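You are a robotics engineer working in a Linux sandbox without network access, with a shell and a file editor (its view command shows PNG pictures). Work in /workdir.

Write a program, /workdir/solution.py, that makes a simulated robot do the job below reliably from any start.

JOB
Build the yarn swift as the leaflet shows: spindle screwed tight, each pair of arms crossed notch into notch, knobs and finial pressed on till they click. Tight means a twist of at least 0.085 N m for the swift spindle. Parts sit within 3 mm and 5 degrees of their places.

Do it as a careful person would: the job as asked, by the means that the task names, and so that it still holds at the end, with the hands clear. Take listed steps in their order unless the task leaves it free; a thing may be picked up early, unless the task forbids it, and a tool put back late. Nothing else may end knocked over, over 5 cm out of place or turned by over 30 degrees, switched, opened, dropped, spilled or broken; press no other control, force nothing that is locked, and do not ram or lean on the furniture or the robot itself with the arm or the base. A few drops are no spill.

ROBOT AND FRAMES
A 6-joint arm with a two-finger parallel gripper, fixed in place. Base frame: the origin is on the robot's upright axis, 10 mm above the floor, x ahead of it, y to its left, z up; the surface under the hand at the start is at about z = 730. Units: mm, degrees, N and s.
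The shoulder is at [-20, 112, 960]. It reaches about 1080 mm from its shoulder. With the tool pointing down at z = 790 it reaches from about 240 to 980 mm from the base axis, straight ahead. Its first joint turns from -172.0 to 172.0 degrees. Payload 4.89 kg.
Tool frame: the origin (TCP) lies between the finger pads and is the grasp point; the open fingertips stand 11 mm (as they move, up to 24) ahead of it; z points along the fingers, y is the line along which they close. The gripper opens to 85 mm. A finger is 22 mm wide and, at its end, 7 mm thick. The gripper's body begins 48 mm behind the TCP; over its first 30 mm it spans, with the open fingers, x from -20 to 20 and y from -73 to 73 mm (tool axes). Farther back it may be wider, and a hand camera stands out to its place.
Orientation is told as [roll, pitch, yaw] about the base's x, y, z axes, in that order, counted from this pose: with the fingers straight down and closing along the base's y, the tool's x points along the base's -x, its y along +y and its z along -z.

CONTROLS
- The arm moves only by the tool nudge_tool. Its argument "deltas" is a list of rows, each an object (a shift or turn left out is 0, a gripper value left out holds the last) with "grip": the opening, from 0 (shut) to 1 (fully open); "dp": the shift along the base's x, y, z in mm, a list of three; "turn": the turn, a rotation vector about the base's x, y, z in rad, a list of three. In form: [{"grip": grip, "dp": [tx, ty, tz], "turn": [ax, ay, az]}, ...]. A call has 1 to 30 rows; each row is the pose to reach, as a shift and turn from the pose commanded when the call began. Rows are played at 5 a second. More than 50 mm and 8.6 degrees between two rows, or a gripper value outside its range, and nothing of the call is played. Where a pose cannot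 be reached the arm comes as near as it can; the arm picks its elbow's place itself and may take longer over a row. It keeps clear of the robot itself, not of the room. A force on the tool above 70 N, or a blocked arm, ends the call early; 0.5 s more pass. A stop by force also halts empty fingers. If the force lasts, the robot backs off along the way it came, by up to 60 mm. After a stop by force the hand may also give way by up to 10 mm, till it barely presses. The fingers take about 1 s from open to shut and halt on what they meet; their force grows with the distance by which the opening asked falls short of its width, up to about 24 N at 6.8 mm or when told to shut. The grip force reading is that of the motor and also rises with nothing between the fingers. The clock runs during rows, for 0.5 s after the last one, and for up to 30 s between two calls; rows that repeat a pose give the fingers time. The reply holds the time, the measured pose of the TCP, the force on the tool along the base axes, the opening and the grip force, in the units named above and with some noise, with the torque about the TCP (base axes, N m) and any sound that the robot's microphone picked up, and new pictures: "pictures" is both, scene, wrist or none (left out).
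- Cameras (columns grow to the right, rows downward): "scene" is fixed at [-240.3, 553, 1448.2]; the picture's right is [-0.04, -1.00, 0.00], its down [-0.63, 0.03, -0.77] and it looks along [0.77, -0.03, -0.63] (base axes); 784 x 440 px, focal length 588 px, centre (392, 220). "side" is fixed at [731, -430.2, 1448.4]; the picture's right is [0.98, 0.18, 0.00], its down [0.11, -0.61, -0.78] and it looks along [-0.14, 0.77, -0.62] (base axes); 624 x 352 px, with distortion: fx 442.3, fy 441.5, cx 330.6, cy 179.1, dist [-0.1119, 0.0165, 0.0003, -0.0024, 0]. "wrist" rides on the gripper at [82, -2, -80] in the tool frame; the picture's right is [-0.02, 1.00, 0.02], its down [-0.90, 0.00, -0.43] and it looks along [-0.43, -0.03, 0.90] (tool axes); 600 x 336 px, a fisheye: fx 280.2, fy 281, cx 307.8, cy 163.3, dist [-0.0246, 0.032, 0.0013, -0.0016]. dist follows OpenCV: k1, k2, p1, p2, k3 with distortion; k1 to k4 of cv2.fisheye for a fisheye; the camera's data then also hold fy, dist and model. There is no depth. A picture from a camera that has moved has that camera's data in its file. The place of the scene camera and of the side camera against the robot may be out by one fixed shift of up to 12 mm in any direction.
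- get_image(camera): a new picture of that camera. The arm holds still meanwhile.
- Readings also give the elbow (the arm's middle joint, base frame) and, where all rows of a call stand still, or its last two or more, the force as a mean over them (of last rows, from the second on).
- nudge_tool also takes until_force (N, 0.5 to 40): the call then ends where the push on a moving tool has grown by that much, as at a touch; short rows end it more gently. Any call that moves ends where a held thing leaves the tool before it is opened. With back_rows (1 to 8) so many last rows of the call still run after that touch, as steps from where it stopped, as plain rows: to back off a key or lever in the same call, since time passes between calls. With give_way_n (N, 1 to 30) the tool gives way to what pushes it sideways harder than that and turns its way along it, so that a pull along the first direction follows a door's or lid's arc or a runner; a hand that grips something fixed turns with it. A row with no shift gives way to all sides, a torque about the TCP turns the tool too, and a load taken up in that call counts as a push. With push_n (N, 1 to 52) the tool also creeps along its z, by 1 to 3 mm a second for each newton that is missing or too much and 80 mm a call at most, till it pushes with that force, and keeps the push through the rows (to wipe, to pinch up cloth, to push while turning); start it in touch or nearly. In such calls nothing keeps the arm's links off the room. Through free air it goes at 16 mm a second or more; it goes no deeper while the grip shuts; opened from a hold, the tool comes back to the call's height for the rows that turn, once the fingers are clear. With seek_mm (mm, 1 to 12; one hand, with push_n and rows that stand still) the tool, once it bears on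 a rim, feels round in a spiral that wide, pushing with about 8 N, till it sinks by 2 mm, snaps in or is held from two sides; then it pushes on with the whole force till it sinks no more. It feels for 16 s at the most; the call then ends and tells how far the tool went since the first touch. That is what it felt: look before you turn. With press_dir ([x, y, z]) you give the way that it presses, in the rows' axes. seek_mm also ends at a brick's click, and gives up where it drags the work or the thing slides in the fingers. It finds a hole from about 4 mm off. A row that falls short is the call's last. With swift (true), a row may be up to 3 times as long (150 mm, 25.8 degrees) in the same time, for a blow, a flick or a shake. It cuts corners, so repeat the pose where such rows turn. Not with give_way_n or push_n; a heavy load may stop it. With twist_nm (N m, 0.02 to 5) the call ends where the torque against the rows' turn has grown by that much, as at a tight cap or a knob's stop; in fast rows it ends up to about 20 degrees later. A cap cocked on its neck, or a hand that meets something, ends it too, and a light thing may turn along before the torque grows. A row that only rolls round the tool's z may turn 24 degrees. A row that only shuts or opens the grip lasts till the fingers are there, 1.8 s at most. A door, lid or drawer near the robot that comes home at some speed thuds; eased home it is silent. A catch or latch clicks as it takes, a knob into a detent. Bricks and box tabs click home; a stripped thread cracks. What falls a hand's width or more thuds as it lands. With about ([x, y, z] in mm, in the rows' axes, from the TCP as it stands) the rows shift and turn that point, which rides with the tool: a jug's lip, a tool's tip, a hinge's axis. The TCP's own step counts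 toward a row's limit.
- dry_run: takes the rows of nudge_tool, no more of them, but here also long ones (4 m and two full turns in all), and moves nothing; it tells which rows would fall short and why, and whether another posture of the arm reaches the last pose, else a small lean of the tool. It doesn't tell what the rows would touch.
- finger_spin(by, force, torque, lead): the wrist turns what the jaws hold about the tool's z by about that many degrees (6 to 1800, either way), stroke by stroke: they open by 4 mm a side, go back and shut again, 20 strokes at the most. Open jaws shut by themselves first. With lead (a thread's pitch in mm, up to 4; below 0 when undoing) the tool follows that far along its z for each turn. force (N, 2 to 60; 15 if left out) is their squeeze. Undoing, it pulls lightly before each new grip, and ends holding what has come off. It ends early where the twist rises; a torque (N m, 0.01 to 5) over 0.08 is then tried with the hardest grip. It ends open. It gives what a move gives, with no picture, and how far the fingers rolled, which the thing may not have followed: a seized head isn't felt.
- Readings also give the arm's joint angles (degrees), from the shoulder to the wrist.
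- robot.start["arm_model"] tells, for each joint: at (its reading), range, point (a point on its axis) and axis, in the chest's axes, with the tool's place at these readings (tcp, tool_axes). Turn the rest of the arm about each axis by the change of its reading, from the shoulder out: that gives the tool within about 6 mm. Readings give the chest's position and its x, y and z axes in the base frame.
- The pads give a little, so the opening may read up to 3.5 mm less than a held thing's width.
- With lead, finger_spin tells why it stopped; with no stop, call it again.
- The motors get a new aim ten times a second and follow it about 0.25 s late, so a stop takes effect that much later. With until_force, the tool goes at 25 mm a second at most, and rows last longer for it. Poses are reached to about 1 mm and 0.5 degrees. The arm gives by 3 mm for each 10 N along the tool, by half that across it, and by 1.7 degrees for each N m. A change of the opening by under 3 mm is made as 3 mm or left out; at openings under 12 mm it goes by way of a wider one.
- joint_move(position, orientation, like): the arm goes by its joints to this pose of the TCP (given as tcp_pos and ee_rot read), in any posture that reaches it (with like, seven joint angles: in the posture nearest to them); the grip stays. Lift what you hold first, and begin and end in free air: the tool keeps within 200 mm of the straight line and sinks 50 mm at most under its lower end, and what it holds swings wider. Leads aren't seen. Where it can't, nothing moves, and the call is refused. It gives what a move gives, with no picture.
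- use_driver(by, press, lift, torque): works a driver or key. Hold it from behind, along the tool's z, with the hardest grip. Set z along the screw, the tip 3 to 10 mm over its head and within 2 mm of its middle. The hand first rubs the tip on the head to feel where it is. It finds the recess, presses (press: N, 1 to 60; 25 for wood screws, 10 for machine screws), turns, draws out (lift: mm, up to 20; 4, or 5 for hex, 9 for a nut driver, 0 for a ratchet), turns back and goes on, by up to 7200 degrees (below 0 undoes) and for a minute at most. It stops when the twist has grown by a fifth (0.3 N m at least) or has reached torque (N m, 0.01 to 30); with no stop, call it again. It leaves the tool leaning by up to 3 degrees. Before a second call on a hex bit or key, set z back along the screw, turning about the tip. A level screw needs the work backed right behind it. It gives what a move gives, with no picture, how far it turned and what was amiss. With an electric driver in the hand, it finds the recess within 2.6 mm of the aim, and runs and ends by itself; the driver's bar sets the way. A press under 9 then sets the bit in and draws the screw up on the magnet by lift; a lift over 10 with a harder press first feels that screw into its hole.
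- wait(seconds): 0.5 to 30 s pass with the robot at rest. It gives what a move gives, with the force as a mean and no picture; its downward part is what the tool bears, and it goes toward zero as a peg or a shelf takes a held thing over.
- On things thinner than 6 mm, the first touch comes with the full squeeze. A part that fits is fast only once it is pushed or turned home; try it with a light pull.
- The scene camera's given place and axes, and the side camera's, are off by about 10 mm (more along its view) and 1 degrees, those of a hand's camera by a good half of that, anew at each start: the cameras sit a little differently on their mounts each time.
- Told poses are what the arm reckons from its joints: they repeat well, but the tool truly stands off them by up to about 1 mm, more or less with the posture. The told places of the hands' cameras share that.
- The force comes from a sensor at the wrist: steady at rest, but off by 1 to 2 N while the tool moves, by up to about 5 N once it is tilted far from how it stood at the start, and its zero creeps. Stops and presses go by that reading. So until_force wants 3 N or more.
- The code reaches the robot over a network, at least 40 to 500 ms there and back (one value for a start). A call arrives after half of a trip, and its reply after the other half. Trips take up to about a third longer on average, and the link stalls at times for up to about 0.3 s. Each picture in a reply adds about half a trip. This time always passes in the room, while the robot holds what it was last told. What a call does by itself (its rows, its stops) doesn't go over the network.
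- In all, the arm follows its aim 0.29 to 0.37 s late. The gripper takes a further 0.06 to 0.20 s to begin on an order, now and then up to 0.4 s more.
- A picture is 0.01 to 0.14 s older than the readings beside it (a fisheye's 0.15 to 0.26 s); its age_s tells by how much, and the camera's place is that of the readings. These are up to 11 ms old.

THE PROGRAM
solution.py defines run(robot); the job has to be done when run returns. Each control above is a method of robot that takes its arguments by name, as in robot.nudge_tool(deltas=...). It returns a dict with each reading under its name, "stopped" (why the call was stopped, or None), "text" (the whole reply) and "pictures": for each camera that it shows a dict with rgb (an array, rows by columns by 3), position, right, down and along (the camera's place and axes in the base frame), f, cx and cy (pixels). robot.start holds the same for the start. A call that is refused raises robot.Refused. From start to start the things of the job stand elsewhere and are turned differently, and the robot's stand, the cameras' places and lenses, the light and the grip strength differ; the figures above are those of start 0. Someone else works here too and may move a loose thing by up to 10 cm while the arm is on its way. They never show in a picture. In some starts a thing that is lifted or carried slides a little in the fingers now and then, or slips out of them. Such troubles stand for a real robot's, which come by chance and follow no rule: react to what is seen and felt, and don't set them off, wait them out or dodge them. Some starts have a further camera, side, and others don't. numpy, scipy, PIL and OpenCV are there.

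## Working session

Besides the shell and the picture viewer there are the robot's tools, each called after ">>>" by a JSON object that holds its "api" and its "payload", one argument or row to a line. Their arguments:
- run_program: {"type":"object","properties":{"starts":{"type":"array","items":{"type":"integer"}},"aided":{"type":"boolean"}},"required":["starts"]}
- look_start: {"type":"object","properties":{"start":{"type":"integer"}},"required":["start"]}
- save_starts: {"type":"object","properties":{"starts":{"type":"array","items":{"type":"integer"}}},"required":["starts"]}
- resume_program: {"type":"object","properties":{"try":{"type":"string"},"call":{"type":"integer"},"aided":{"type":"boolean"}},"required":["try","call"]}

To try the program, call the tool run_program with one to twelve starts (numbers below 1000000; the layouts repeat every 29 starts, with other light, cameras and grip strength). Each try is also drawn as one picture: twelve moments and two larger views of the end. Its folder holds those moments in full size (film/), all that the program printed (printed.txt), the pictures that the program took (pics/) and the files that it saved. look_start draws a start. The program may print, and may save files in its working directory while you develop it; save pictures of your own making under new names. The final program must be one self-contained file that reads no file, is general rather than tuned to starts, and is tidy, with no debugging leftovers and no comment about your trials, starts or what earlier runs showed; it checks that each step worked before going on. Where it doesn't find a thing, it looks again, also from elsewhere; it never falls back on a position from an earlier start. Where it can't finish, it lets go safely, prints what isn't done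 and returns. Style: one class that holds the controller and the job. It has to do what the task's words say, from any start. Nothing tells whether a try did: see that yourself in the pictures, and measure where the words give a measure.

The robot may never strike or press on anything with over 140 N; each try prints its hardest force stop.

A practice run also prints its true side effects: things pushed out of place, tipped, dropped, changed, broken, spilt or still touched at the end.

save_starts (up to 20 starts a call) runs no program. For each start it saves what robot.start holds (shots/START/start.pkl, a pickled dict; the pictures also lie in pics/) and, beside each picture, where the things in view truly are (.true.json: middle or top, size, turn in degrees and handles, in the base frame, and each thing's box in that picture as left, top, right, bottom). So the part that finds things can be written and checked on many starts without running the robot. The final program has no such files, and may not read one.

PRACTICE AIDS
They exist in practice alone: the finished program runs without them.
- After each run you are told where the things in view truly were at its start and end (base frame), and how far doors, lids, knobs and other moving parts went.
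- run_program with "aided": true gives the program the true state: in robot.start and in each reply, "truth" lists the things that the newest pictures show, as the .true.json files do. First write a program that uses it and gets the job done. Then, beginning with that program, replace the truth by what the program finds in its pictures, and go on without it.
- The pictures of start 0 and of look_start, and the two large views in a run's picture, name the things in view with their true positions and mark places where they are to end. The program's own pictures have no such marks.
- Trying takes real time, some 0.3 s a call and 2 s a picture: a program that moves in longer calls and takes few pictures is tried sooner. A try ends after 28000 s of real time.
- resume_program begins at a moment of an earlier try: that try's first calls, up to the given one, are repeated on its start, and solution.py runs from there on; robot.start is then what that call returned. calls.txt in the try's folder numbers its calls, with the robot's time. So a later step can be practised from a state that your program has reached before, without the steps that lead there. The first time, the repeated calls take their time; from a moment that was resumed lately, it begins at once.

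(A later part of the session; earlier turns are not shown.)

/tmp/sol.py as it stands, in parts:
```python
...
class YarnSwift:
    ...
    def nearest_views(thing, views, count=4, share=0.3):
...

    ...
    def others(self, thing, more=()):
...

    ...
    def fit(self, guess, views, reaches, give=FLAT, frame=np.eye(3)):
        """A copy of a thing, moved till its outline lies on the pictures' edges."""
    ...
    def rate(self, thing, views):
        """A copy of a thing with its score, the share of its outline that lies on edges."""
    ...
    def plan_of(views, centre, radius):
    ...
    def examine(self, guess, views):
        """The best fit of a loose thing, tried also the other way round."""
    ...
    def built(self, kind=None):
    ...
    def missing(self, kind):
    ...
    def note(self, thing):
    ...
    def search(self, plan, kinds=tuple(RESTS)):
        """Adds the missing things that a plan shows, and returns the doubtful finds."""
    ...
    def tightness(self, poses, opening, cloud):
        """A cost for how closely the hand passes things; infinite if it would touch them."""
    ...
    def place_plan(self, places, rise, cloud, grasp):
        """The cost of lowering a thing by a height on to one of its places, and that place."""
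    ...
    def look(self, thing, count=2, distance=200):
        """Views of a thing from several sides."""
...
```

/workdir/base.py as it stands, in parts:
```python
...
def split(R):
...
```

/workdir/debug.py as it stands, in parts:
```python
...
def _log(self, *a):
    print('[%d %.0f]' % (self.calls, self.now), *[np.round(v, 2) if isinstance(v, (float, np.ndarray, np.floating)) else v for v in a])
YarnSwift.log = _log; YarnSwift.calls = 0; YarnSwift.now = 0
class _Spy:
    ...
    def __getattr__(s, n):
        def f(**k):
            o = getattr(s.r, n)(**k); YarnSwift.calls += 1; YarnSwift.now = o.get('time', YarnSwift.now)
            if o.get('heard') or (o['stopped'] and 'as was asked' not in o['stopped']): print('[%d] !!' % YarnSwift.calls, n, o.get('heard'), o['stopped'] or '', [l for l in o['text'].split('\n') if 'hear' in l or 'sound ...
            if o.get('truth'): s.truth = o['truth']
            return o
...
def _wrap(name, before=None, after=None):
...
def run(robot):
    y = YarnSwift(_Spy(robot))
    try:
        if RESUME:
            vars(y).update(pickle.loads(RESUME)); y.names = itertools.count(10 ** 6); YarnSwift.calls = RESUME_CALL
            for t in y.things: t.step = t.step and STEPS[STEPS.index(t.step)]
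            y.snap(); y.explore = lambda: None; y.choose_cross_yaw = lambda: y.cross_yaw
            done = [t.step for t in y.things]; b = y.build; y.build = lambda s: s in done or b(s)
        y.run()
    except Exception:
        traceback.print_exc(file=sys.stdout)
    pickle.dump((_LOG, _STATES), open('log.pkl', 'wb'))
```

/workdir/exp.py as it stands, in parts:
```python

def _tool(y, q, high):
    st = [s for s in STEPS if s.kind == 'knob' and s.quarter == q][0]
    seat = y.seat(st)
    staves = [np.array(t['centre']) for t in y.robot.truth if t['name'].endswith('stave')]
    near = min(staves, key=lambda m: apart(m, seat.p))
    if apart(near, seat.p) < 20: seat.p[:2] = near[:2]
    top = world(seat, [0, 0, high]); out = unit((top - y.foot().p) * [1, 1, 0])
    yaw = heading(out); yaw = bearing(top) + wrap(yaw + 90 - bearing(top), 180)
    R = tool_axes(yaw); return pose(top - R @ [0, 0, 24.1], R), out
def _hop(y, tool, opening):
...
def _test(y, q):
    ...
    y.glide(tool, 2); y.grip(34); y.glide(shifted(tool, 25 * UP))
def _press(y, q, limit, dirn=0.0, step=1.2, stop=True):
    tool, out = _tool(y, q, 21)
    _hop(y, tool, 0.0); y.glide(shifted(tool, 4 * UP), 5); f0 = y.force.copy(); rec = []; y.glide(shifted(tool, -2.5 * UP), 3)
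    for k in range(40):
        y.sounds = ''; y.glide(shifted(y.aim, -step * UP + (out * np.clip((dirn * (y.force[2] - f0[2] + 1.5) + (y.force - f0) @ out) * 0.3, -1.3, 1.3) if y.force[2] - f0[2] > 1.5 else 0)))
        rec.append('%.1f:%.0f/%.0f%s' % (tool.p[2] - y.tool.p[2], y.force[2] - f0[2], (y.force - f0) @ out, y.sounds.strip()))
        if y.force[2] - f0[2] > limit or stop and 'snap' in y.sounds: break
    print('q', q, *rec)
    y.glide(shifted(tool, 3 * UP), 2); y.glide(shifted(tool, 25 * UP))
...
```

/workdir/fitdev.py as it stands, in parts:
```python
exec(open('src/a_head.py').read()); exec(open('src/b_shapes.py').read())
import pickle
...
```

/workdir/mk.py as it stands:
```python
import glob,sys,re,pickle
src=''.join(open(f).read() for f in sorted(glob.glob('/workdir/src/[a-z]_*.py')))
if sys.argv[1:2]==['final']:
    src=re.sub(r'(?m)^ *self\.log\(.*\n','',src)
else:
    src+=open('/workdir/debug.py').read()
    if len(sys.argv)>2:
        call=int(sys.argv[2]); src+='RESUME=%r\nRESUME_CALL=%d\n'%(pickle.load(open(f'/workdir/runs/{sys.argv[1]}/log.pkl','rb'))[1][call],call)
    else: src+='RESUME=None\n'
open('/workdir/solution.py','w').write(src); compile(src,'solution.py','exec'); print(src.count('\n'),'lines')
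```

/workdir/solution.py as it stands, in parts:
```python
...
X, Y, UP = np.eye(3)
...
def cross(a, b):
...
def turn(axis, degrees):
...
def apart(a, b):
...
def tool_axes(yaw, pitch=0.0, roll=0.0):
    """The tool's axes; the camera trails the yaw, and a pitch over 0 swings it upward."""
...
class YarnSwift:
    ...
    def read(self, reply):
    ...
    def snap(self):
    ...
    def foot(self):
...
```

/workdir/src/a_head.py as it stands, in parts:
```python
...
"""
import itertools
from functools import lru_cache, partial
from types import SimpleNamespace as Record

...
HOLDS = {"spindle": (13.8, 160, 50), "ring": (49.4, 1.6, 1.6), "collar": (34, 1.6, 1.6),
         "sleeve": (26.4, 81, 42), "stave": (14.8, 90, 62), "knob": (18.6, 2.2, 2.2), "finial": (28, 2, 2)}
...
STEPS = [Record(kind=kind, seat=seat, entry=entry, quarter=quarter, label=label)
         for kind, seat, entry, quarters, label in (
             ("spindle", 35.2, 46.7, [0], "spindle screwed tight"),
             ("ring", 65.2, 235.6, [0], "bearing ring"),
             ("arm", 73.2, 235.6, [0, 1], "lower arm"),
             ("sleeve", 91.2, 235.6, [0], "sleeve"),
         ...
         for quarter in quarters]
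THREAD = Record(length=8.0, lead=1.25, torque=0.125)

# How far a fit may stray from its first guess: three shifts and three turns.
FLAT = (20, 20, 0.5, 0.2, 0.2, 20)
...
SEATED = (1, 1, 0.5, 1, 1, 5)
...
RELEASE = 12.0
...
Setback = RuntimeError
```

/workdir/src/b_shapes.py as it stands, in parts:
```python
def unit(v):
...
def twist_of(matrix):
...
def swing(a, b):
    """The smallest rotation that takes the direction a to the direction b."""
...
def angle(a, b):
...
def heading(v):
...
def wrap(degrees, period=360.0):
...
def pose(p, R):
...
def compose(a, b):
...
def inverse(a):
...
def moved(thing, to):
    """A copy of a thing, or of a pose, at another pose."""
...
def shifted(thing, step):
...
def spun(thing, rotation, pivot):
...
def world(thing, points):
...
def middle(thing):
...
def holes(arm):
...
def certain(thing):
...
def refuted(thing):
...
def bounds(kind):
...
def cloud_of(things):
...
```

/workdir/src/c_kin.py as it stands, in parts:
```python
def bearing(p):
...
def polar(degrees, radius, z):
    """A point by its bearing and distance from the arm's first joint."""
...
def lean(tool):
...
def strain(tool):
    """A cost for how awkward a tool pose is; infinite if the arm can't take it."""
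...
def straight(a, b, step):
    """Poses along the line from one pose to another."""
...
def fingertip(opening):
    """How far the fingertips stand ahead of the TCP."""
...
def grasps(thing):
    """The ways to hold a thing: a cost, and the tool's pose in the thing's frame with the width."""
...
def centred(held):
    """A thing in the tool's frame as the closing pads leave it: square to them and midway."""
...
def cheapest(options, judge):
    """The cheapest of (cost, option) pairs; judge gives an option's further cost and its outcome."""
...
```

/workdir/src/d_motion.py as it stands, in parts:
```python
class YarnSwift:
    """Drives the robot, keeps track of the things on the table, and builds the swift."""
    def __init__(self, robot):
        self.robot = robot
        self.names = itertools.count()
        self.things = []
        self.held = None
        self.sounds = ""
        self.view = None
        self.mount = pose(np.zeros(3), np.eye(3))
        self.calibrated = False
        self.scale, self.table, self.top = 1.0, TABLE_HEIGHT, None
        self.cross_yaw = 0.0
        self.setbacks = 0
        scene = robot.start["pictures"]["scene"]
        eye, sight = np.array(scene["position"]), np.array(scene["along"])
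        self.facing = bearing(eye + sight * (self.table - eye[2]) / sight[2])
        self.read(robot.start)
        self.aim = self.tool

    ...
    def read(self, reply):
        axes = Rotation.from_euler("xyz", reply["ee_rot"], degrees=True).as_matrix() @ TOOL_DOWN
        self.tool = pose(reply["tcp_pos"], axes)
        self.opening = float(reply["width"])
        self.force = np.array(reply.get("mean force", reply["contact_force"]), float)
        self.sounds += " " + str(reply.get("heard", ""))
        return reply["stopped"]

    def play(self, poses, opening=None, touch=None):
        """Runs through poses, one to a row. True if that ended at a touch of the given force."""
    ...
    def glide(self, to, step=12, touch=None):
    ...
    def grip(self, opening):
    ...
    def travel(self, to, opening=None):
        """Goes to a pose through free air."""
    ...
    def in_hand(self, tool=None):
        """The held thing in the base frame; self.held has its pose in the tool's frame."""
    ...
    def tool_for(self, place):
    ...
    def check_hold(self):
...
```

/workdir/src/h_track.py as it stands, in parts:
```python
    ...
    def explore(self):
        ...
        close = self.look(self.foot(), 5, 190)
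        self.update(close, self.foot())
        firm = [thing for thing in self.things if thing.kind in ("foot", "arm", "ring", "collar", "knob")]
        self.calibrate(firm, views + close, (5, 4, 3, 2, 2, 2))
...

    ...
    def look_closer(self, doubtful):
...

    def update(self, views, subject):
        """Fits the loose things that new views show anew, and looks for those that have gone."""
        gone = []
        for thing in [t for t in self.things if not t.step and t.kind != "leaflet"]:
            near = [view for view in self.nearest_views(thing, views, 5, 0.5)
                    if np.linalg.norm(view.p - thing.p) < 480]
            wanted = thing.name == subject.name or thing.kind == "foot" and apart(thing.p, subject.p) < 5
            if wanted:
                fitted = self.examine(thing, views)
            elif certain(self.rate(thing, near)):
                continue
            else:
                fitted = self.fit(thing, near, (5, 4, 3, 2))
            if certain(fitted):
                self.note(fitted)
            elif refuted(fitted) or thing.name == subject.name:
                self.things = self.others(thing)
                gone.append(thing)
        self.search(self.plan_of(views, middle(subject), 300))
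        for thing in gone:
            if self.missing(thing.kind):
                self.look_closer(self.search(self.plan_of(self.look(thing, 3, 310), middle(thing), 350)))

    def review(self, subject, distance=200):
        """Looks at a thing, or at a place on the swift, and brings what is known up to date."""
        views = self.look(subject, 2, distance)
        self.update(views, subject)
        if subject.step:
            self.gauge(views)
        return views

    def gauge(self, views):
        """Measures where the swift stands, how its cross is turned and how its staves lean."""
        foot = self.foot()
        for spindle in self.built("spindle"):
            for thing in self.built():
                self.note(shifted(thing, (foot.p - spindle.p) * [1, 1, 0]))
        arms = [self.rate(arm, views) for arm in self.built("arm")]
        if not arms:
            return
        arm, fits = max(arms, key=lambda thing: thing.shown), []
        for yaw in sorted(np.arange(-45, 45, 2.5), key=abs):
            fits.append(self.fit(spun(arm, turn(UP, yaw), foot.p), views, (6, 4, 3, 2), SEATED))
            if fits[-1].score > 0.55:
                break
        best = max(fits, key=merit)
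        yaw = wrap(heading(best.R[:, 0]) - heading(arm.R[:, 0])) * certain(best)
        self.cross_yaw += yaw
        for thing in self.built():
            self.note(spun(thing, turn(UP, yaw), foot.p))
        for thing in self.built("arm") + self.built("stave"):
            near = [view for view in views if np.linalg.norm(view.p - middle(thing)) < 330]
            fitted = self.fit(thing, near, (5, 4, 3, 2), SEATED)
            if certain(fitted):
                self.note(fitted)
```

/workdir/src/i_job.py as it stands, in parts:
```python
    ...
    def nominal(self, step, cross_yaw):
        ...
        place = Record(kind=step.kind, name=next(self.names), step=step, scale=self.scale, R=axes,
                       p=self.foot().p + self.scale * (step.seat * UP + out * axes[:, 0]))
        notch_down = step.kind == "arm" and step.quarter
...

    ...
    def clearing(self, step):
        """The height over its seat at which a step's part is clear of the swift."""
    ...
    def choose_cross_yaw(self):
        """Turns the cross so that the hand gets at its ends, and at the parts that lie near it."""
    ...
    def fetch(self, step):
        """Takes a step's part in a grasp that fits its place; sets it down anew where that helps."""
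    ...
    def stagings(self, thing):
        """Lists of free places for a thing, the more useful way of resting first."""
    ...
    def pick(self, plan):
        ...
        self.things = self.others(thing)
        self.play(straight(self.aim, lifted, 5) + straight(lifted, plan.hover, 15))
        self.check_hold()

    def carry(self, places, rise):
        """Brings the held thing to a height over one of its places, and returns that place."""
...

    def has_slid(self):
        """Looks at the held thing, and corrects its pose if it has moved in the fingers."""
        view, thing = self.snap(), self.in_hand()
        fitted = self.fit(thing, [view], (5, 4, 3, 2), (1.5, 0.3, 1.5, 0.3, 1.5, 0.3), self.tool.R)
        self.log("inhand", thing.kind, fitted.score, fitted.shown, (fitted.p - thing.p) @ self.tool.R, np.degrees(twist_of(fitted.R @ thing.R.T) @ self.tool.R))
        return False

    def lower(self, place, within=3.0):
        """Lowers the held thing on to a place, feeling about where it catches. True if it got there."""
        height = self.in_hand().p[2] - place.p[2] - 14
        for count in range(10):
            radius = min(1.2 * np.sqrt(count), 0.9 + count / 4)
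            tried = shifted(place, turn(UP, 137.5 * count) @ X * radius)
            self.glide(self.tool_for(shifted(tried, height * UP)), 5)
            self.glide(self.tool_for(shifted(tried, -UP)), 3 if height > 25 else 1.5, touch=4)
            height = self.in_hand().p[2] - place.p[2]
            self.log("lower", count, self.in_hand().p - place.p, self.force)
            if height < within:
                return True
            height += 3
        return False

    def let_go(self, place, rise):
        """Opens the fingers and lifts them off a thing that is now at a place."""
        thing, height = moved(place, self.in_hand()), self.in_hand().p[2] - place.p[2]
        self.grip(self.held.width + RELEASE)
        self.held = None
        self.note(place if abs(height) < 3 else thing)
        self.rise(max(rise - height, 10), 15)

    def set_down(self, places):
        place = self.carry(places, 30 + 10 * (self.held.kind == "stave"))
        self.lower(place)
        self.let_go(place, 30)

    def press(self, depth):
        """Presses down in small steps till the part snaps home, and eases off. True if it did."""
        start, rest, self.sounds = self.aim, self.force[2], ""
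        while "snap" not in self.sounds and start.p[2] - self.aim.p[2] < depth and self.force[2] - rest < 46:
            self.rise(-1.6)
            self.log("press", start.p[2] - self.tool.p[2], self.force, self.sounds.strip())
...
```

>>> {"api": "resume_program", "payload": {
  "try": "010_start0",
  "call": 530,
  "aided": true
}}

```text
start 0: the program ran to its end; ended at 1585 s after 87 calls; force stops 0; side effects: the hand isn't clear of ys knob1; picture: runs/018_start0/film.png
truly, at the start (base frame, mm): stone foot middle [618.0, 411.0, 754.0], turned 1.0 degrees; bearing ring middle [335.0, 332.0, 734.0], turned 158.0 degrees; cross arm middle [795.0, 362.0, 739.0], turned 49.0 degrees; cross arm middle [802.0, 294.0, 739.0], turned 49.0 degrees; cross arm middle [864.0, 273.0, 739.0], turned 57.0 degrees; cross arm middle [890.0, 157.0, 739.0], turned 28.0 degrees; cane sleeve middle [413.0, 645.0, 781.0], turned 75.0 degrees; cane stave middle [362.0, 447.0, 808.0], turned -44.0 degrees; cane stave middle [401.0, 494.0, 808.0], turned -51.0 degrees; cane stave middle [439.0, 541.0, 808.0], turned 135.0 degrees; cane stave middle [477.0, 588.0, 808.0], turned -180.0 degrees; top collar middle [604.0, 184.0, 736.0], turned 148.0 degrees; swift spindle middle [315.0, 576.0, 743.0], turned 66.0 degrees; stave knob middle [376.0, 698.0, 741.0], turned -54.0 degrees; stave knob middle [449.0, 906.0, 741.0], turned -44.0 degrees; stave knob middle [536.0, 634.0, 741.0], turned 62.0 degrees
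truly, at the end (base frame, mm): stone foot middle [618.0, 411.0, 754.0], turned 1.0 degrees; bearing ring middle [618.0, 411.0, 800.0], turned -133.0 degrees; cross arm middle [618.0, 412.0, 932.0], turned 19.0 degrees; cross arm middle [618.0, 411.0, 932.0], turned 110.0 degrees; cross arm middle [618.0, 412.0, 813.0], turned 19.0 degrees; cross arm middle [618.0, 411.0, 813.0], turned 110.0 degrees; cane sleeve middle [618.0, 411.0, 873.0], turned 45.0 degrees; cane stave middle [659.0, 295.0, 880.0], turned -77.0 degrees; cane stave middle [501.0, 371.0, 880.0], turned -61.0 degrees; cane stave middle [576.0, 528.0, 880.0], turned 119.0 degrees; cane stave middle [734.0, 452.0, 880.0], turned 154.0 degrees; top collar middle [604.0, 184.0, 736.0], turned 148.0 degrees; swift spindle middle [618.0, 411.0, 867.0], turned 75.0 degrees; stave knob middle [577.0, 528.0, 954.0], turned -75.0 degrees; stave knob middle [659.0, 296.0, 954.0], turned -90.0 degrees; stave knob middle [501.0, 371.0, 953.0], turned 98.0 degrees
[544] !! nudge_tool pop  
[545] !! nudge_tool snap  
q 0 2.8:3/1 3.9:3/2 4.4:4/2 5.1:6/4 4.9:7/5 5.9:6/3 6.4:8/4 6.6:10/5 7.2:12/7pop 7.3:13/7snap
[569] !! nudge_tool pop  
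q 3 2.9:2/1 3.9:3/-1 4.5:3/-2 5.5:4/-2 5.8:5/-2 6.5:7/-4 6.9:7/-3 7.4:9/-5 7.7:10/-6 8.3:11/-7 8.7:14/-6 9.3:15/-6 9.7:17/-5 10.2:17/-5 10.8:18/-4 11.5:20/-3 11.8:21/-3 12.8:22/-2pop 13.4:23/-3 14.0:25/-2
TEST q 0 stave z [880.0] forces [-0.07 -0.04  0.26] [-0.15 -0.5  -0.57]
TEST q 1 stave z [880.0] forces [ 0.29 -0.26  0.12] [-0.26 -0.11 -0.97]
TEST q 2 stave z [884.0] forces [-0.32  0.15 -0.57] [ 0.17  0.14 -1.17]
TEST q 3 stave z [880.0] forces [-0.11  0.09  0.18] [-1.2   0.8  -0.78]
```

```bash
cd /workdir && python3 - <<'E'
s=open('/workdir/exp.py').read()
s=s.replace("def _tool(y, q, high):","def _tool(y, q, high, tilt=0):").replace("R = tool_axes(yaw); return","R = turn(cross(UP, out), tilt) @ tool_axes(yaw); top = top + out * 1.5 * (tilt > 0); return")
s=s.replace("def _press(y, q, limit, dirn=0.0, step=1.2, stop=True):\n    tool, out = _tool(y, q, 21)","def _press(y, q, limit, dirn=0.0, step=1.2, stop=True, tilt=0):\n    tool, out = _tool(y, q, 21, tilt)")
s=s.replace("        if y.force[2] - f0[2] > limit or stop and 'snap' in y.sounds: break\n","""        if y.force[2] - f0[2] > 8.5:
            y.snap(); T = y.robot.truth
            for side in (tool.p, 2 * y.foot().p - tool.p):
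                ks = [[t for t in T if t['name'].endswith(n) and apart(t['centre'], side) < 30] for n in ('knob', 'stave')]
                if all(ks): rec[-1] += '(%d,%d)' % (ks[0][0]['centre'][2] - ks[1][0]['centre'][2], ks[0][0]['tilt'])
        if y.force[2] - f0[2] > limit or stop and 'snap' in y.sounds: break
""")
open('/workdir/exp.py','w').write(s)
E
python3 mk.py 010_start0 530 && cat exp.py >> solution.py && cat >> solution.py <<'E'
def _exp(y):
    _press(y, 0, 24, tilt=9)
    _press(y, 3, 24, tilt=9)
    for q in (0, 1, 2, 3): _test(y, q)
E
```

```text
1695 lines
```

>>> {"api": "resume_program", "payload": {
  "try": "010_start0",
  "call": 530,
  "aided": true
}}

```text
start 0: the program ran to its end; ended at 1594 s after 113 calls; force stops 0; side effects: the hand isn't clear of ys knob1; picture: runs/019_start0/film.png
truly, at the start (base frame, mm): stone foot middle [618.0, 411.0, 754.0], turned 1.0 degrees; bearing ring middle [335.0, 332.0, 734.0], turned 158.0 degrees; cross arm middle [795.0, 362.0, 739.0], turned 49.0 degrees; cross arm middle [802.0, 294.0, 739.0], turned 49.0 degrees; cross arm middle [864.0, 273.0, 739.0], turned 57.0 degrees; cross arm middle [890.0, 157.0, 739.0], turned 28.0 degrees; cane sleeve middle [413.0, 645.0, 781.0], turned 75.0 degrees; cane stave middle [362.0, 447.0, 808.0], turned -44.0 degrees; cane stave middle [401.0, 494.0, 808.0], turned -51.0 degrees; cane stave middle [439.0, 541.0, 808.0], turned 135.0 degrees; cane stave middle [477.0, 588.0, 808.0], turned -180.0 degrees; top collar middle [604.0, 184.0, 736.0], turned 148.0 degrees; swift spindle middle [315.0, 576.0, 743.0], turned 66.0 degrees; stave knob middle [376.0, 698.0, 741.0], turned -54.0 degrees; stave knob middle [449.0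, 906.0, 741.0], turned -44.0 degrees; stave knob middle [536.0, 634.0, 741.0], turned 62.0 degrees
truly, at the end (base frame, mm): stone foot middle [618.0, 411.0, 754.0], turned 1.0 degrees; bearing ring middle [618.0, 412.0, 800.0], turned -131.0 degrees; cross arm middle [618.0, 412.0, 932.0], turned 20.0 degrees; cross arm middle [618.0, 412.0, 932.0], turned 110.0 degrees; cross arm middle [618.0, 412.0, 813.0], turned 20.0 degrees; cross arm middle [618.0, 412.0, 813.0], turned 110.0 degrees; cane sleeve middle [618.0, 411.0, 873.0], turned 43.0 degrees; cane stave middle [660.0, 296.0, 880.0], turned -79.0 degrees; cane stave middle [502.0, 370.0, 880.0], turned -61.0 degrees; cane stave middle [575.0, 528.0, 880.0], turned 120.0 degrees; cane stave middle [733.0, 454.0, 880.0], turned 155.0 degrees; top collar middle [604.0, 184.0, 736.0], turned 148.0 degrees; swift spindle middle [618.0, 411.0, 867.0], turned 75.0 degrees; stave knob middle [575.0, 528.0, 953.0], turned -74.0 degrees; stave knob middle [660.0, 296.0, 954.0], turned -91.0 degrees; stave knob middle [501.0, 370.0, 954.0], turned 97.0 degrees
[549] !! nudge_tool pop  
q 0 3.0:3/0 4.0:4/-0 4.8:4/0 5.3:5/-0 5.7:6/0 6.8:8/0 7.3:8/0 7.8:10/-0(73,1) 8.0:10/1(73,1) 8.4:12/-1(73,1) 9.4:13/0pop(73,4) 9.7:14/-0(74,5) 10.1:15/-0(73,5) 10.5:17/0(73,6) 10.6:19/2(74,6) 10.9:21/-0(73,6) 11.1:23/-0(73,7) 11.4:24/-0(73,7)
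[590] !! nudge_tool pop  
q 3 3.3:2/0 4.1:3/0 4.9:4/0 5.3:4/0 5.8:6/1 6.3:7/1 6.7:8/1 7.6:10/1(74,5)(74,0) 8.0:10/-0(74,5)(73,1) 8.7:13/0(74,6)(73,1) 9.2:15/-1(74,6)(73,1) 9.5:17/-0(74,6)(73,1) 9.6:17/-0(74,6)(73,1) 10.3:19/2pop(74,6)(73,6) 10.6:21/0(74,7)(73,6) 11.2:23/-0(74,7)(74,7) 11.4:25/-0(74,7)(73,7)
[598] !! nudge_tool snap  
TEST q 0 stave z [880.0] forces [-0.1   0.02  0.37] [ 0.5   0.14 -0.26]
TEST q 1 stave z [884.0] forces [-0.15  0.2   0.06] [-0.66  0.52 -0.97]
TEST q 2 stave z [880.0] forces [-0.13  0.04  0.15] [-0.41  0.09 -0.27]
TEST q 3 stave z [880.0] forces [-0.04 -0.04  0.11] [ 1.63 -0.07 -0.89]
```

```bash
cd /workdir
sed -n 1,82p runs/010_start0/printed.txt | cut -c1-170; sed -n '174,200p' runs/010_start0/printed.txt | cut -c1-170
```

```text
[50 128] UPDATE gone ['foo(617,411,755.4)0.49'] new ['rac(420,515,741.8)0.82', 'sle(412,639,782.5)0.72', 'sta(475,585,810.1)0.85', 'sta(437,538,810.0)0.81', 'fin(507,730,
[50 128] scale 1.0091 729.71 [-3.36  1.15  3.24] [-0.34  0.05  0.34] missing [] foot [618.38 410.83 728.97] 693
[50 128] === STEP 0 spindle screwed tight cpu 48
[58 178] pick spi(315,575,743.4)0.73 lean 40 grasp [-13.96   0.    73.52] gap 9.0
[65 197] inhand spindle 0.73 107 [ 1.5   0.06 -2.52] [-0.02  1.54  0.03]
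[67 202] lower 0 [-0.42  0.24  1.5 ] [ 3.1  1.  -4.5]
[75 216] pick spi(225,590,831.3)0.81 lean 0 grasp [  0.     0.   185.56] gap 9.0
[82 234] inhand spindle 0.81 154 [-0.14 -0.14 -0.18] [ 0.1  -0.06  0.  ]
[84 238] lower 0 [-0.03  0.82  1.28] [ 0.7  0.4 -2.9]
[85 302] spin 5.75 None
[86 364] spin 3.45 None
[87] !! finger_spin None the twist at the wrist rose to the torque asked for [618.6, 410.6, 953.0] 22.7
[87 400] spin 2.45 the twist at the wrist rose to the torque asked for
[89 404] tight True
[94 416] confirm 0.83 351 [ 0.17 -0.01  1.83] 0.08
[94 416] === STEP 1 bearing ring cpu 50
[103 439] pick rin(335,332,734.0)0.88 lean 34 grasp [-6.18  0.   25.28] gap 9.0
[111 463] inhand ring 0.84 64 [ 0.09  0.12 -0.41] [ 0.02 -0.03 -0.01]
[114 479] lower 0 [0.06 0.55 0.65] [2.4 0.6 0.3]
[120 492] confirm 0.8 144 [-0.23  0.61  0.93] 0.15
[120 492] === STEP 2 lower arm cpu 50
[130 519] UPDATE gone [] new ['foo(615,412,752.7)0.69']
[130 519] pick arm(863,272,739.0)0.85 lean 0 grasp [-68.     0.    25.46] gap 9.0
[137 539] inhand arm 0.84 89 [-0.07  0.05 -0.17] [-0.01 -0.04  0.13]
[139 542] lower 0 [  1.2   -0.25 161.  ] [ 1.6  0.3 -0.3]
[141 545] lower 1 [  0.02   0.06 161.28] [ 1.7  0.9 -0.3]
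[143 547] lower 2 [  0.68  -0.91 160.19] [ 2.7  1.9 -0.8]
[145 550] lower 3 [  1.77   0.44 158.64] [ 0.6 -1.1 -0.1]
[147 552] lower 4 [ -0.63   0.37 160.2 ] [ 3.3  1.3 -0.1]
[150 567] lower 5 [ 2.29 -1.13 -0.61] [ 0.9  0.  -0.1]
[157 586] UPDATE gone [] new ['foo(618,410,752.7)0.84']
[157 586] confirm 0.79 445 [-0.42  0.17  1.1 ] 0.17
[157 586] === STEP 3 lower arm cpu 53
[166 614] pick arm(890,157,739.1)0.85 lean 0 grasp [-68.    -0.    -7.29] gap 9.0
[173 634] inhand arm 0.87 73 [-0.34  0.02 -0.35] [-0.01  0.04  0.07]
[176 649] lower 0 [-0.54  0.03  0.93] [0.8 0.  1.3]
[183 670] confirm 0.8 374 [-0.75  0.24  1.17] 0.87
[183 670] === STEP 4 sleeve cpu 55
[191 689] pick sle(413,644,780.4)0.78 lean 0 grasp [  0.     0.   105.31] gap 9.0
[198 707] inhand sleeve 0.82 73 [ 1.48 -0.08 -0.14] [ 0.13 -0.11  0.  ]
[201 718] lower 0 [ 0.37  0.72 42.07] [ 2.2  1.7 -0.6]
[203 721] lower 1 [ 0.12  1.01 41.27] [ 5.8  1.7 -1.4]
[205 724] lower 2 [ 0.53  0.57 34.57] [ 1.6  3.9 -1.3]
[207 728] lower 3 [0.92 1.51 1.07] [1.5 0.6 1.1]
[213 741] confirm 0.83 171 [-0.16  0.44  0.98] 0.08
[213 741] === STEP 5 stave cpu 56
[221 764] pick sta(477,588,808.0)0.78 lean 0 grasp [  0.     0.   114.92] gap 9.0
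[228 781] inhand stave 0.73 82 [ 1.11  0.09 -0.15] [-0.07  0.68  0.  ]
[230 787] lower 0 [-0.    0.06 -0.47] [0.2 0.4 1.4]
[236 798] confirm 0.75 220 [-0.47 -0.15  0.66] 0.42
[236 798] === STEP 6 stave cpu 56
[244 821] pick sta(400,494,808.2)0.80 lean 0 grasp [  0.     0.   114.92] gap 9.0
[251 838] inhand stave 0.8 81 [ 0.89 -0.06 -0.19] [ 0.04  0.51 -0.  ]
[253 844] lower 0 [-0.11  0.27 -0.93] [0.7 0.4 2.2]
[259 855] confirm 0.81 237 [-0.21  0.21  1.48] 0.19
[259 855] === STEP 7 stave cpu 57
[267 875] pick sta(438,541,808.2)0.79 lean 0 grasp [  0.     0.   114.92] gap 9.0
[274 892] inhand stave 0.68 82 [ 0.51 -0.3   0.13] [ 0.1   0.56 -0.  ]
[276 898] lower 0 [-0.34  0.18 -0.5 ] [1.1 0.9 0.8]
[282 911] confirm 0.83 232 [-0.25 -0.25  1.45] 0.27
[282 911] === STEP 8 stave cpu 58
[290 935] pick sta(362,447,808.1)0.80 lean 0 grasp [  0.     0.   114.92] gap 9.0
[297 954] inhand stave 0.78 82 [ 0.29 -0.01 -0.24] [-0.01  0.41  0.  ]
[299 960] lower 0 [-0.84  0.04 -0.48] [1. 0. 1.]
[305 971] confirm 0.85 237 [-0.24  0.19  1.24] 0.11
[305 971] === STEP 9 upper arm cpu 59
[314 996] pick arm(795,361,739.1)0.81 lean 0 grasp [34.    0.   25.46] gap 4.5
[321 1016] inhand arm 0.86 77 [-0.26  0.05 -0.17] [-0.01 -0.    0.07]
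[323 1022] lower 0 [0.57 0.19 1.41] [0.5 1.3 3.1]
[329 1036] confirm 0.79 429 [-0.19  0.02  1.54] 0.37
[329 1036] === STEP 10 upper arm cpu 61
[338 1061] pick arm(801,293,739.1)0.87 lean 0 grasp [50.   -0.   -7.29] gap 9.0
[345 1080] inhand arm 0.84 62 [-0.6   0.25 -0.07] [0.02 0.04 0.08]
[347 1086] lower 0 [ 0.62 -0.51  1.3 ] [ 0.7 -0.5  1.3]
[353 1101] confirm 0.8 321 [ 0.44 -0.62  1.14] 1.2
[353 1101] === STEP 11 knob pressed on cpu 63
[362 1126] UPDATE gone [] new ['foo(618,409,752.5)0.50']
[362 1126] pick kno(690,515,740.3)0.81 lean 12 grasp [-3.27  0.   28.08] gap 9.0
[371 1153] inhand knob 0.74 17 [ 0.15 -0.02  0.1 ] [ 0.  0. -0.]
[373 1158] lower 0 [ 0.38 -0.04 -0.47] [2.5 0.5 2.1]
[374 1159] press 0.88 [2.1 0.6 2.3] 
[375 1160] press 2.08 [2.5 1.4 2.3] 
[530 1451] === STEP 15 collar cpu 67
[538 1471] pick col(604,183,736.0)0.88 lean 12 grasp [-3.03  0.   26.36] gap 9.0
[545 1488] inhand collar 0.79 51 [-0.16  0.08 -0.69] [ 0.01 -0.11 -0.  ]
[547 1492] lower 0 [ 0.24 -0.68 22.37] [ 2.2  0.5 -1.2]
[549 1494] lower 1 [-0.55 -0.13 23.47] [ 3.  -1.3 -0.9]
[551 1498] lower 2 [ 0.04 -1.38  0.47] [ 2.3 -0.4 -0.1]
[557 1508] confirm 0.87 140 [-0.65  0.25  1.33] 0.11
[557 1508] === STEP 16 finial pressed on cpu 68
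[565 1530] pick fin(507,734,743.8)0.64 lean 44 grasp [12.5   0.   26.21] gap 9.0
[572 1548] inhand finial 0.8 39 [-0.47 -0.06 -0.95] [ 0.   -0.53  0.  ]
[574 1554] lower 0 [-0.54 -0.16  2.42] [2.4 2.1 2.3]
[579 1566] press -0.14 [0.9 0.1 4. ] 
[580 1567] press -0.14 [0.9 0.7 5.5] 
[581 1568] press -0.04 [0.7 0.6 9.1] 
[582 1569] press -0.04 [ 1.3  0.6 11.1] 
[583 1570] press 0.16 [ 1.4  0.8 15.3] 
[584] !! nudge_tool snap None [618.7, 411.1, 1017.3] 0.0
[584 1572] press 0.96 [ 0.1  0.  15.5] snap
[586 1575] snapped True
[590 1583] confirm 0.8 142 [0.09 0.3  1.58] 0.65
The swift is built.
```

```bash
cd /workdir && python3 - <<'E'
import re
def sub(f,a,b):
    s=open(f).read(); assert s.count(a)==1,(f,a,s.count(a)); open(f,'w').write(s.replace(a,b))
def cut(f,a,b,new):
    s=open(f).read(); i=s.index(a); j=s.index(b,i) if b else len(s); open(f,'w').write(s[:i]+new+s[j:])
open('/workdir/ed.py','w').write('''def sub(f,a,b):
    f='/workdir/'+f; s=open(f).read(); assert s.count(a)==1,(f,a,s.count(a)); open(f,'w').write(s.replace(a,b))
def cut(f,a,b,new):
    f='/workdir/'+f; s=open(f).read(); i=s.index(a); j=s.index(b,i) if b else len(s); open(f,'w').write(s[:i]+new+s[j:])
''')
sub('src/a_head.py','THREAD = Record(length=8.0, lead=1.25, torque=0.125)\n','THREAD = Record(length=8.0, lead=1.25, torque=0.125)\nPRESS = Record(force=40.0, sink=14.0)\n')
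sub('src/d_motion.py','        self.sounds = ""\n','        self.sounds = []\n        self.fast, self.pressed = {}, {}\n')
sub('src/d_motion.py','''        self.sounds += " " + str(reply.get("heard", ""))\n''','''        self.sounds += re.findall("snap|pop", str(reply.get("heard")))\n''')
sub('src/a_head.py','import itertools\n','import itertools\nimport re\n')

# tracking
sub('src/h_track.py','''        self.update(close, self.foot())
        firm''','''        if not certain(self.fit(self.foot(), close, (8, 6, 4, 3, 2), (3, 3, 5, 0.1, 0.1, 1))):
            raise Setback("the foot is no longer where it was seen")
        self.foot().p[2] = self.table
        firm''')
cut('src/h_track.py','    def update(self','    def review(self','''    def update(self, views, subject):
        """Fits the loose things that new views show anew, and looks for those that have gone."""
        gone = []
        for thing in [t for t in self.things if not t.step and t.kind != "leaflet"]:
            near = [view for view in self.nearest_views(thing, views, 5, 0.5)
                    if np.linalg.norm(view.p - thing.p) < 480]
            if thing.name == subject.name:
                fitted = self.examine(thing, views)
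            else:
                fitted = self.fit(thing, near, (5, 4, 3, 2))
                if not refuted(fitted) and fitted.score < self.rate(thing, near).score + 0.3:
                    continue
            if certain(fitted):
                self.note(fitted)
            elif refuted(fitted) or thing.name == subject.name:
                self.things = self.others(thing)
                gone.append(thing)
        self.search(self.plan_of(views, middle(subject), 300))
        for thing in gone:
            if self.missing(thing.kind):
                self.look_closer(self.search(self.plan_of(self.look(thing, 3, 310), middle(thing), 350)))
        if self.built() and apart(self.foot().p, self.axis()) > 6:
            self.shift_swift((self.foot().p - self.axis()) * [1, 1, 0])

    def axis(self):
        """The point on the table over which the swift stands."""
        for spindle in self.built("spindle"):
            return spindle.p - spindle.step.seat * self.scale * UP
        return self.foot().p

    def shift_swift(self, step):
        for thing in self.built():
            self.note(shifted(thing, step))

''')
cut('src/h_track.py','    def gauge(self',None,'''    def gauge(self, views):
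        """Measures where the swift stands, how its cross is turned and how its staves lean."""
        for spindle in self.built("spindle"):
            fitted = self.fit(spindle, views, (6, 4, 3, 2), (1, 1, 0.5, 0.01, 0.01, 1))
            if certain(fitted):
                self.shift_swift((fitted.p - spindle.p) * (1 if apart(fitted.p, spindle.p) > 2 else 0.5))
        arms = [self.rate(arm, views) for arm in self.built("arm")]
        if not arms:
            return
        arm, fits = max(arms, key=lambda thing: thing.shown), []
        for yaw in sorted(np.arange(-45, 45, 2.5), key=abs):
            fits.append(self.fit(spun(arm, turn(UP, yaw), self.axis()), views, (6, 4, 3, 2), SEATED))
            if fits[-1].score > 0.55:
                break
        best = max(fits, key=merit)
        yaw = wrap(heading(best.R[:, 0]) - heading(arm.R[:, 0])) * certain(best)
        self.cross_yaw += yaw
        for thing in self.built():
            self.note(spun(thing, turn(UP, yaw), self.axis()))
        for thing in self.built("arm") + self.built("stave") + self.built("knob"):
            near = [view for view in views if np.linalg.norm(view.p - middle(thing)) < 330]
            fitted = self.fit(thing, near, (5, 4, 3, 2), SEATED)
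            if certain(fitted):
                self.note(fitted)
''')
sub('src/i_job.py','p=self.foot().p + self.scale * (step.seat','p=self.axis() + self.scale * (step.seat')
cut('src/i_job.py','    def has_slid(self',None,'''    def has_slid(self):
        """Looks at the held thing, and corrects its pose if it has moved in the fingers."""
        views, thing = [self.snap()], self.in_hand()
        across, pads = self.tool.R[:, 1], self.tool.p + 12 * self.tool.R[:, 2]
        frame = np.c_[unit(cross(across, UP)), across, cross(unit(cross(across, UP)), across)]
        stayed = self.fit(thing, views, (2, 2), (0.2, 0.2, 0.2, 0.2, 0.2, 0.2), frame)
        starts = [shifted(spun(thing, turn(across, degrees), pads), -down * UP)
                  for degrees in range(-20, 21, 4) for down in range(0, 16, 3)]
        best = max((self.fit(start, views, (6, 4, 3, 2), (0.7, 0.3, 2, 0.3, 2, 0.3), frame) for start in starts),
                   key=lambda fitted: fitted.score * min(fitted.shown, stayed.shown))
        self.log("inhand", thing.kind, stayed.score, stayed.shown, best.score, best.shown, (middle(best) - middle(thing)) @ frame, np.degrees(twist_of(best.R @ thing.R.T) @ across))
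        if best.score < max(stayed.score + 0.15, 0.5):
            return False
        self.held = centred(moved(self.held, compose(inverse(self.tool), best)))
        return True

    def lower(self, place, within=3.0):
        """Lowers the held thing on to a place, feeling about where it catches. True if it got there."""
        height = self.in_hand().p[2] - place.p[2] - 8
        touch = 4 if self.held.kind in ("arm", "stave", "knob") else 7
        for count in range(10):
            radius = min(1.2 * np.sqrt(count), 0.9 + count / 4)
            tried = shifted(place, turn(UP, 137.5 * count) @ X * radius)
            self.glide(self.tool_for(shifted(tried, height * UP)), 5)
            self.glide(self.tool_for(shifted(tried, -UP)), 3 if height > 30 else 1.5, touch)
            self.check_hold()
            height = self.in_hand().p[2] - place.p[2]
            self.log("lower", count, self.in_hand().p - place.p, self.force)
            if height < within:
                return True
            height += 3
        return False

    def let_go(self, place, rise):
        """Opens the fingers and lifts them off a thing that is now at a place."""
        thing, height = moved(place, self.in_hand()), self.in_hand().p[2] - place.p[2]
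        self.grip(self.held.width + RELEASE)
        self.held = None
        self.note(place if abs(height) < 3 else thing)
        self.rise(max(rise - height, 10), 15)

    def set_down(self, places):
        place = self.carry(places, 30 + 10 * (self.held.kind == "stave"))
        self.lower(place)
        self.let_go(place, 30)

    def put_aside(self):
        """Sets the held thing down on a free spot of the table."""
        grasp = moved(self.held, inverse(self.held))
        for places in self.stagings(self.in_hand()):
            if self.place_plan(places, 40, cloud_of(self.things), grasp)[1]:
                return self.set_down(places)
        self.set_down([self.held.source])

    def screw(self, seat):
        """Turns the spindle, which stands on the stud between the fingers, till it is tight."""
        bottom = self.tool_for(seat).p[2]
        self.held = None
        self.note(seat)
        for _ in range(7):
            stopped = self.read(self.robot.finger_spin(by=1800, force=20, torque=THREAD.torque, lead=THREAD.lead))
            self.aim = self.tool
            self.log("spin", self.tool.p[2] - bottom, stopped)
            self.fast[seat.name] = "rose to the torque" in str(stopped)
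            if self.fast[seat.name] or self.tool.p[2] < bottom - 8:
                break
        self.grip(45)
        self.rise(60)

    def hover_over(self, thing, tool, opening):
        """Goes over a tool pose at a part of the swift, and returns that pose as seen from there."""
        if tool is None:
            raise Setback(f"the hand can't get at the {thing.kind}")
        self.travel(shifted(tool, 25 * UP), opening)
        self.gauge([self.snap()])
        seen = self.rate(self.part_of(thing.step), [self.view])
        if refuted(seen) or apart(seen.p, thing.p) > 15:
            raise Setback(f"the {thing.kind} is no longer where it was seen")
        tool = shifted(tool, (seen.p - thing.p) * [1, 1, 0])
        self.glide(shifted(tool, 20 * UP), 4)
        return tool

    def press(self, thing):
        """Presses on a part with the shut fingertips, in small steps, till it clicks."""
        top, cloud = world(thing, bounds(thing.kind)[1] * UP), cloud_of(self.others(thing))
        poses = [pose(top - axes @ [10 * bool(pitch), 0, fingertip(0)], axes) for yaw in range(0, 360, 20)
                 for pitch in (0, -12, -28) for axes in [tool_axes(bearing(top) + yaw, pitch)]]
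        options = [(strain(shifted(tool, 25 * UP)) + lean(tool) / 5, tool) for tool in poses]
        tool = cheapest(options, lambda tool: (self.tightness([tool], 0.0, cloud), tool))[1]
        tool = self.hover_over(thing, tool, 0.0)
        rest, push, self.sounds = self.force[2], 0, []
        self.glide(shifted(tool, -PRESS.sink * UP), 1.5, touch=4)
        while push < PRESS.force and tool.p[2] - self.tool.p[2] < PRESS.sink and self.sounds != ["snap"]:
            clicks = self.sounds.count("snap")
            self.rise(-1.4)
            push = self.force[2] - rest
            self.log("press", tool.p[2] - self.tool.p[2], push, self.sounds)
            if self.sounds.count("snap") > clicks and push > self.pressed.get(thing.name, 0) + 3:
                break
        self.play(straight(self.aim, tool, 2) + straight(tool, shifted(tool, 25 * UP), 8))
        self.log("pressed", thing.kind, thing.step.quarter, push, self.sounds)
        self.pressed[thing.name] = push
        if "pop" in self.sounds:
            self.fast = {part.name: True for part in self.built("spindle")}
        self.fast.pop(thing.name, None)

    def try_pull(self, knob):
        """Lifts a knob a little. True if it is fast, so that its stave lifts the upper arm."""
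        def judge(grasp):
            cost, twin = self.place_plan([knob], 25, cloud_of(self.others(knob)), grasp)
            return cost, twin and shifted(compose(twin, grasp), 2 * UP)

        opening = HOLDS["knob"][0] * self.scale + RELEASE
        tool = self.hover_over(knob, cheapest(grasps(knob), judge)[1], opening)
        if self.glide(tool, 3, touch=6):
            raise Setback("the fingers met something over the knob")
        self.grip(0)
        arm = min(self.built("arm"), key=lambda thing: np.linalg.norm(holes(thing) - knob.p, axis=1).min())
        arm, start = self.fit(arm, [self.snap()], (6, 4, 3, 2), SEATED), self.tool
        self.rise(4.5, 1.5)
        views, lift = [self.snap()], self.tool.p - start.p
        self.glide(tool, 1.5)
        self.grip(opening)
        self.rise(25)
        level = shifted(arm, lift * [1, 1, 0])
        near, far = sorted(holes(level), key=lambda hole: apart(hole, knob.p))
        raised = spun(level, swing(near - far, near + lift[2] * UP - far), far)
        self.log("pull", knob.step.quarter, arm.score, arm.shown, self.rate(raised, views).score, self.rate(level, views).score)
        return self.rate(raised, views).score > self.rate(level, views).score

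    def slack_knob(self):
        """A knob that isn't fast, if there is one; those farthest from the hand are tried first."""
        for knob in sorted(self.built("knob"), key=lambda thing: -apart(thing.p, self.tool.p)):
            if knob.name not in self.fast:
                self.fast[knob.name] = self.try_pull(self.part_of(knob.step))
            if not self.fast[knob.name]:
                return self.part_of(knob.step)
            self.pressed.pop(knob.name, None)
        return None

    def press_knobs(self, rounds):
        """Presses knobs till all are fast: a press rocks the cage, which may pry the far knob off."""
        for _ in range(rounds):
            knob = self.slack_knob()
            if knob is None:
                return True
            self.press(knob)
        return self.slack_knob() is None

    def press_finial(self, finial):
        """Presses the finial home, then any slack knob, which the finial steadies the cage for."""
        self.press(finial)
        if "snap" not in self.sounds and not self.setbacks:
            raise Setback("the finial did not click")
        self.fast[finial.name] = True
        secure = self.press_knobs(8)
        if finial.name not in self.fast or "pop" in self.sounds:
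            self.press(self.part_of(finial.step))
        if not secure:
            raise Setback("a knob does not stay on")

    def part_of(self, step):
        return next((thing for thing in self.things if thing.step is step), None)

    def confirm(self, step):
        """Checks by eye that a step's part sits at its place; if not, it counts as loose again."""
        views = self.review(self.seat(step), 190)
        thing = self.part_of(step)
        seat = moved(thing, self.seat(step))
        starts = [thing] + [shifted(seat, height * UP) for height in (0, 4.5, 9, 14, 18)]
        best = max((self.fit(start, views, (5, 4, 3, 2), (1.5, 1.5, 3, 2, 2, 2)) for start in starts), key=merit)
        off, tilt = np.linalg.norm(best.p - seat.p), angle(best.R[:, 2], seat.R[:, 2])
        self.log("confirm", best.score, best.shown, best.p - seat.p, tilt)
        if not refuted(best) and off < 3 + 1.5 * (step.kind in ("knob", "finial")) and tilt < 5:
            return
        self.things = self.others(thing)
        if certain(best):
            best.step = None
            self.note(best)
        raise Setback(f"the {step.kind} is not at its place")

    def build(self, step):
        """Does one step of the leaflet."""
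        if not self.part_of(step):
            if step.kind == "spindle":
                self.review(self.foot(), 170)
            elif self.setbacks or step.kind in ("stave", "knob"):
                self.review(self.seat(step), 190)
            if not self.held:
                self.fetch(step)
            self.mount_part(step)
        self.confirm(step)
        if step.kind == "knob":
            self.press_knobs(4)
        if step.kind == "finial":
            self.press_finial(self.part_of(step))

    def mount_part(self, step):
        rise = self.clearing(step)
        seat = self.carry([self.seat(step)], rise)
        if refuted(self.fit(self.foot(), [self.view], (3, 2), SEATED)):
            raise Setback("the foot is no longer where it was seen")
        self.fast[seat.name] = False
        if step.kind == "spindle":
            if not self.lower(shifted(seat, THREAD.length * self.scale * UP), 2):
                raise Setback("the spindle did not go on to the stud")
            return self.screw(seat)
        if not self.lower(seat) and self.in_hand().p[2] - seat.p[2] > rise - 27:
            raise Setback(f"the {step.kind} did not go on")
        self.let_go(seat, rise)

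    def recover(self):
        """Lifts the hand clear after a setback; after a second one it also frees the fingers."""
        if self.held and self.opening < self.held.width / 2:
            self.held = None
        if not self.held:
            self.grip(self.opening + 8)
        self.glide(shifted(self.aim, 30 * UP), 5, touch=15)
        if self.held and self.setbacks > 1:
            self.put_aside()

    def withdraw(self):
        if self.held:
            self.put_aside()
        self.travel(pose(polar(self.facing, 450, self.table + 420), tool_axes(self.facing)))

    def persist(self, action, *arguments):
        """Does something, again after each setback. True if it was done."""
        for self.setbacks in range(5):
            try:
                if self.setbacks:
                    self.recover()
                action(*arguments)
                return True
            except (Setback, self.robot.Refused) as setback:
                print(f"Setback: {setback}.")
        return False

    def run(self):
        left = list(STEPS)
        if self.persist(self.explore):
            self.cross_yaw = self.choose_cross_yaw()
            while left and self.persist(self.build, left[0]):
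                left.pop(0)
        self.persist(self.withdraw)
        print("Not done: " + ", ".join(step.label for step in left) if left else "The swift is built.")


def run(robot):
    YarnSwift(robot).run()
''')
E
python3 - <<'E'
import sys; sys.path.insert(0,'/workdir')
exec(''.join(open('/workdir/src/'+f).read() for f in ('a_head.py','b_shapes.py','c_kin.py')))
for p in (-12,):
    R=tool_axes(0,p); print(R@[11,0,24],R@[-11,0,24])
E
```

```text
[ -5.76974303   0.         -25.76257102] [ 15.74950419   0.         -21.18851382]
```

```bash
cd /workdir && python3 - <<'E'
from ed import *
sub('debug.py',"""    print('[%d %.0f]' % (self.calls, self.now), *[np.round(v, 2) if isinstance(v, (float, np.ndarray, np.floating)) else v for v in a])
""","""    _print('[%d]' % self.calls, *[np.round(v, 2) if isinstance(v, (float, np.ndarray, np.floating)) else v for v in a], file=_OUT, flush=True)
_OUT = open('log.txt', 'w'); _print = print
def print(*a): _print(*a); _log(YarnSwift, 'PRINT', *a)
""")
cut('debug.py',"            if o.get('heard') or","            if o.get('truth')","""            if o.get('heard') or (o['stopped'] and 'as was asked' not in o['stopped']): _log(YarnSwift, '!!', n, o.get('heard'), o['stopped'] or '')
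""")
sub('debug.py',"def run(robot):","""def _slid(s, r):
    t = s.in_hand(); c = [q for q in s.robot.truth or [] if t.kind in q['name'].split()[-1] and np.linalg.norm(q['centre'] - middle(t)) < 60]
    if c: s.log('  TRUE', r, c[0]['centre'] - middle(t), c[0]['tilt'], round(angle(t.R[:, 2], UP)))
    elif r: s.log('  SLID')
_wrap('has_slid', after=_slid)
def _gauged(s, r, *a):
    c = [q for q in s.robot.truth or [] if 'spindle' in q['name']]
    if c and s.built(): s.log('  axis err', s.axis()[:2] - c[0]['centre'][:2], s.axis()[2] - s.table)
_wrap('gauge', after=_gauged)
def run(robot):""")
sub('debug.py',"        traceback.print_exc(file=sys.stdout)","        print(traceback.format_exc()[-900:])")
sub('src/i_job.py','''        self.play(straight(self.aim, lifted, 5) + straight(lifted, plan.hover, 15))
''','''        self.play(straight(self.aim, lifted, 5) + straight(lifted, plan.hover, 15))
''')
sub('src/i_job.py','''        self.persist(self.withdraw)
''','''        self.persist(self.withdraw)
        left += [part.step for part in self.built("spindle") if not self.fast[part.name]]
''')
E
python3 mk.py
```

```text
1824 lines
```

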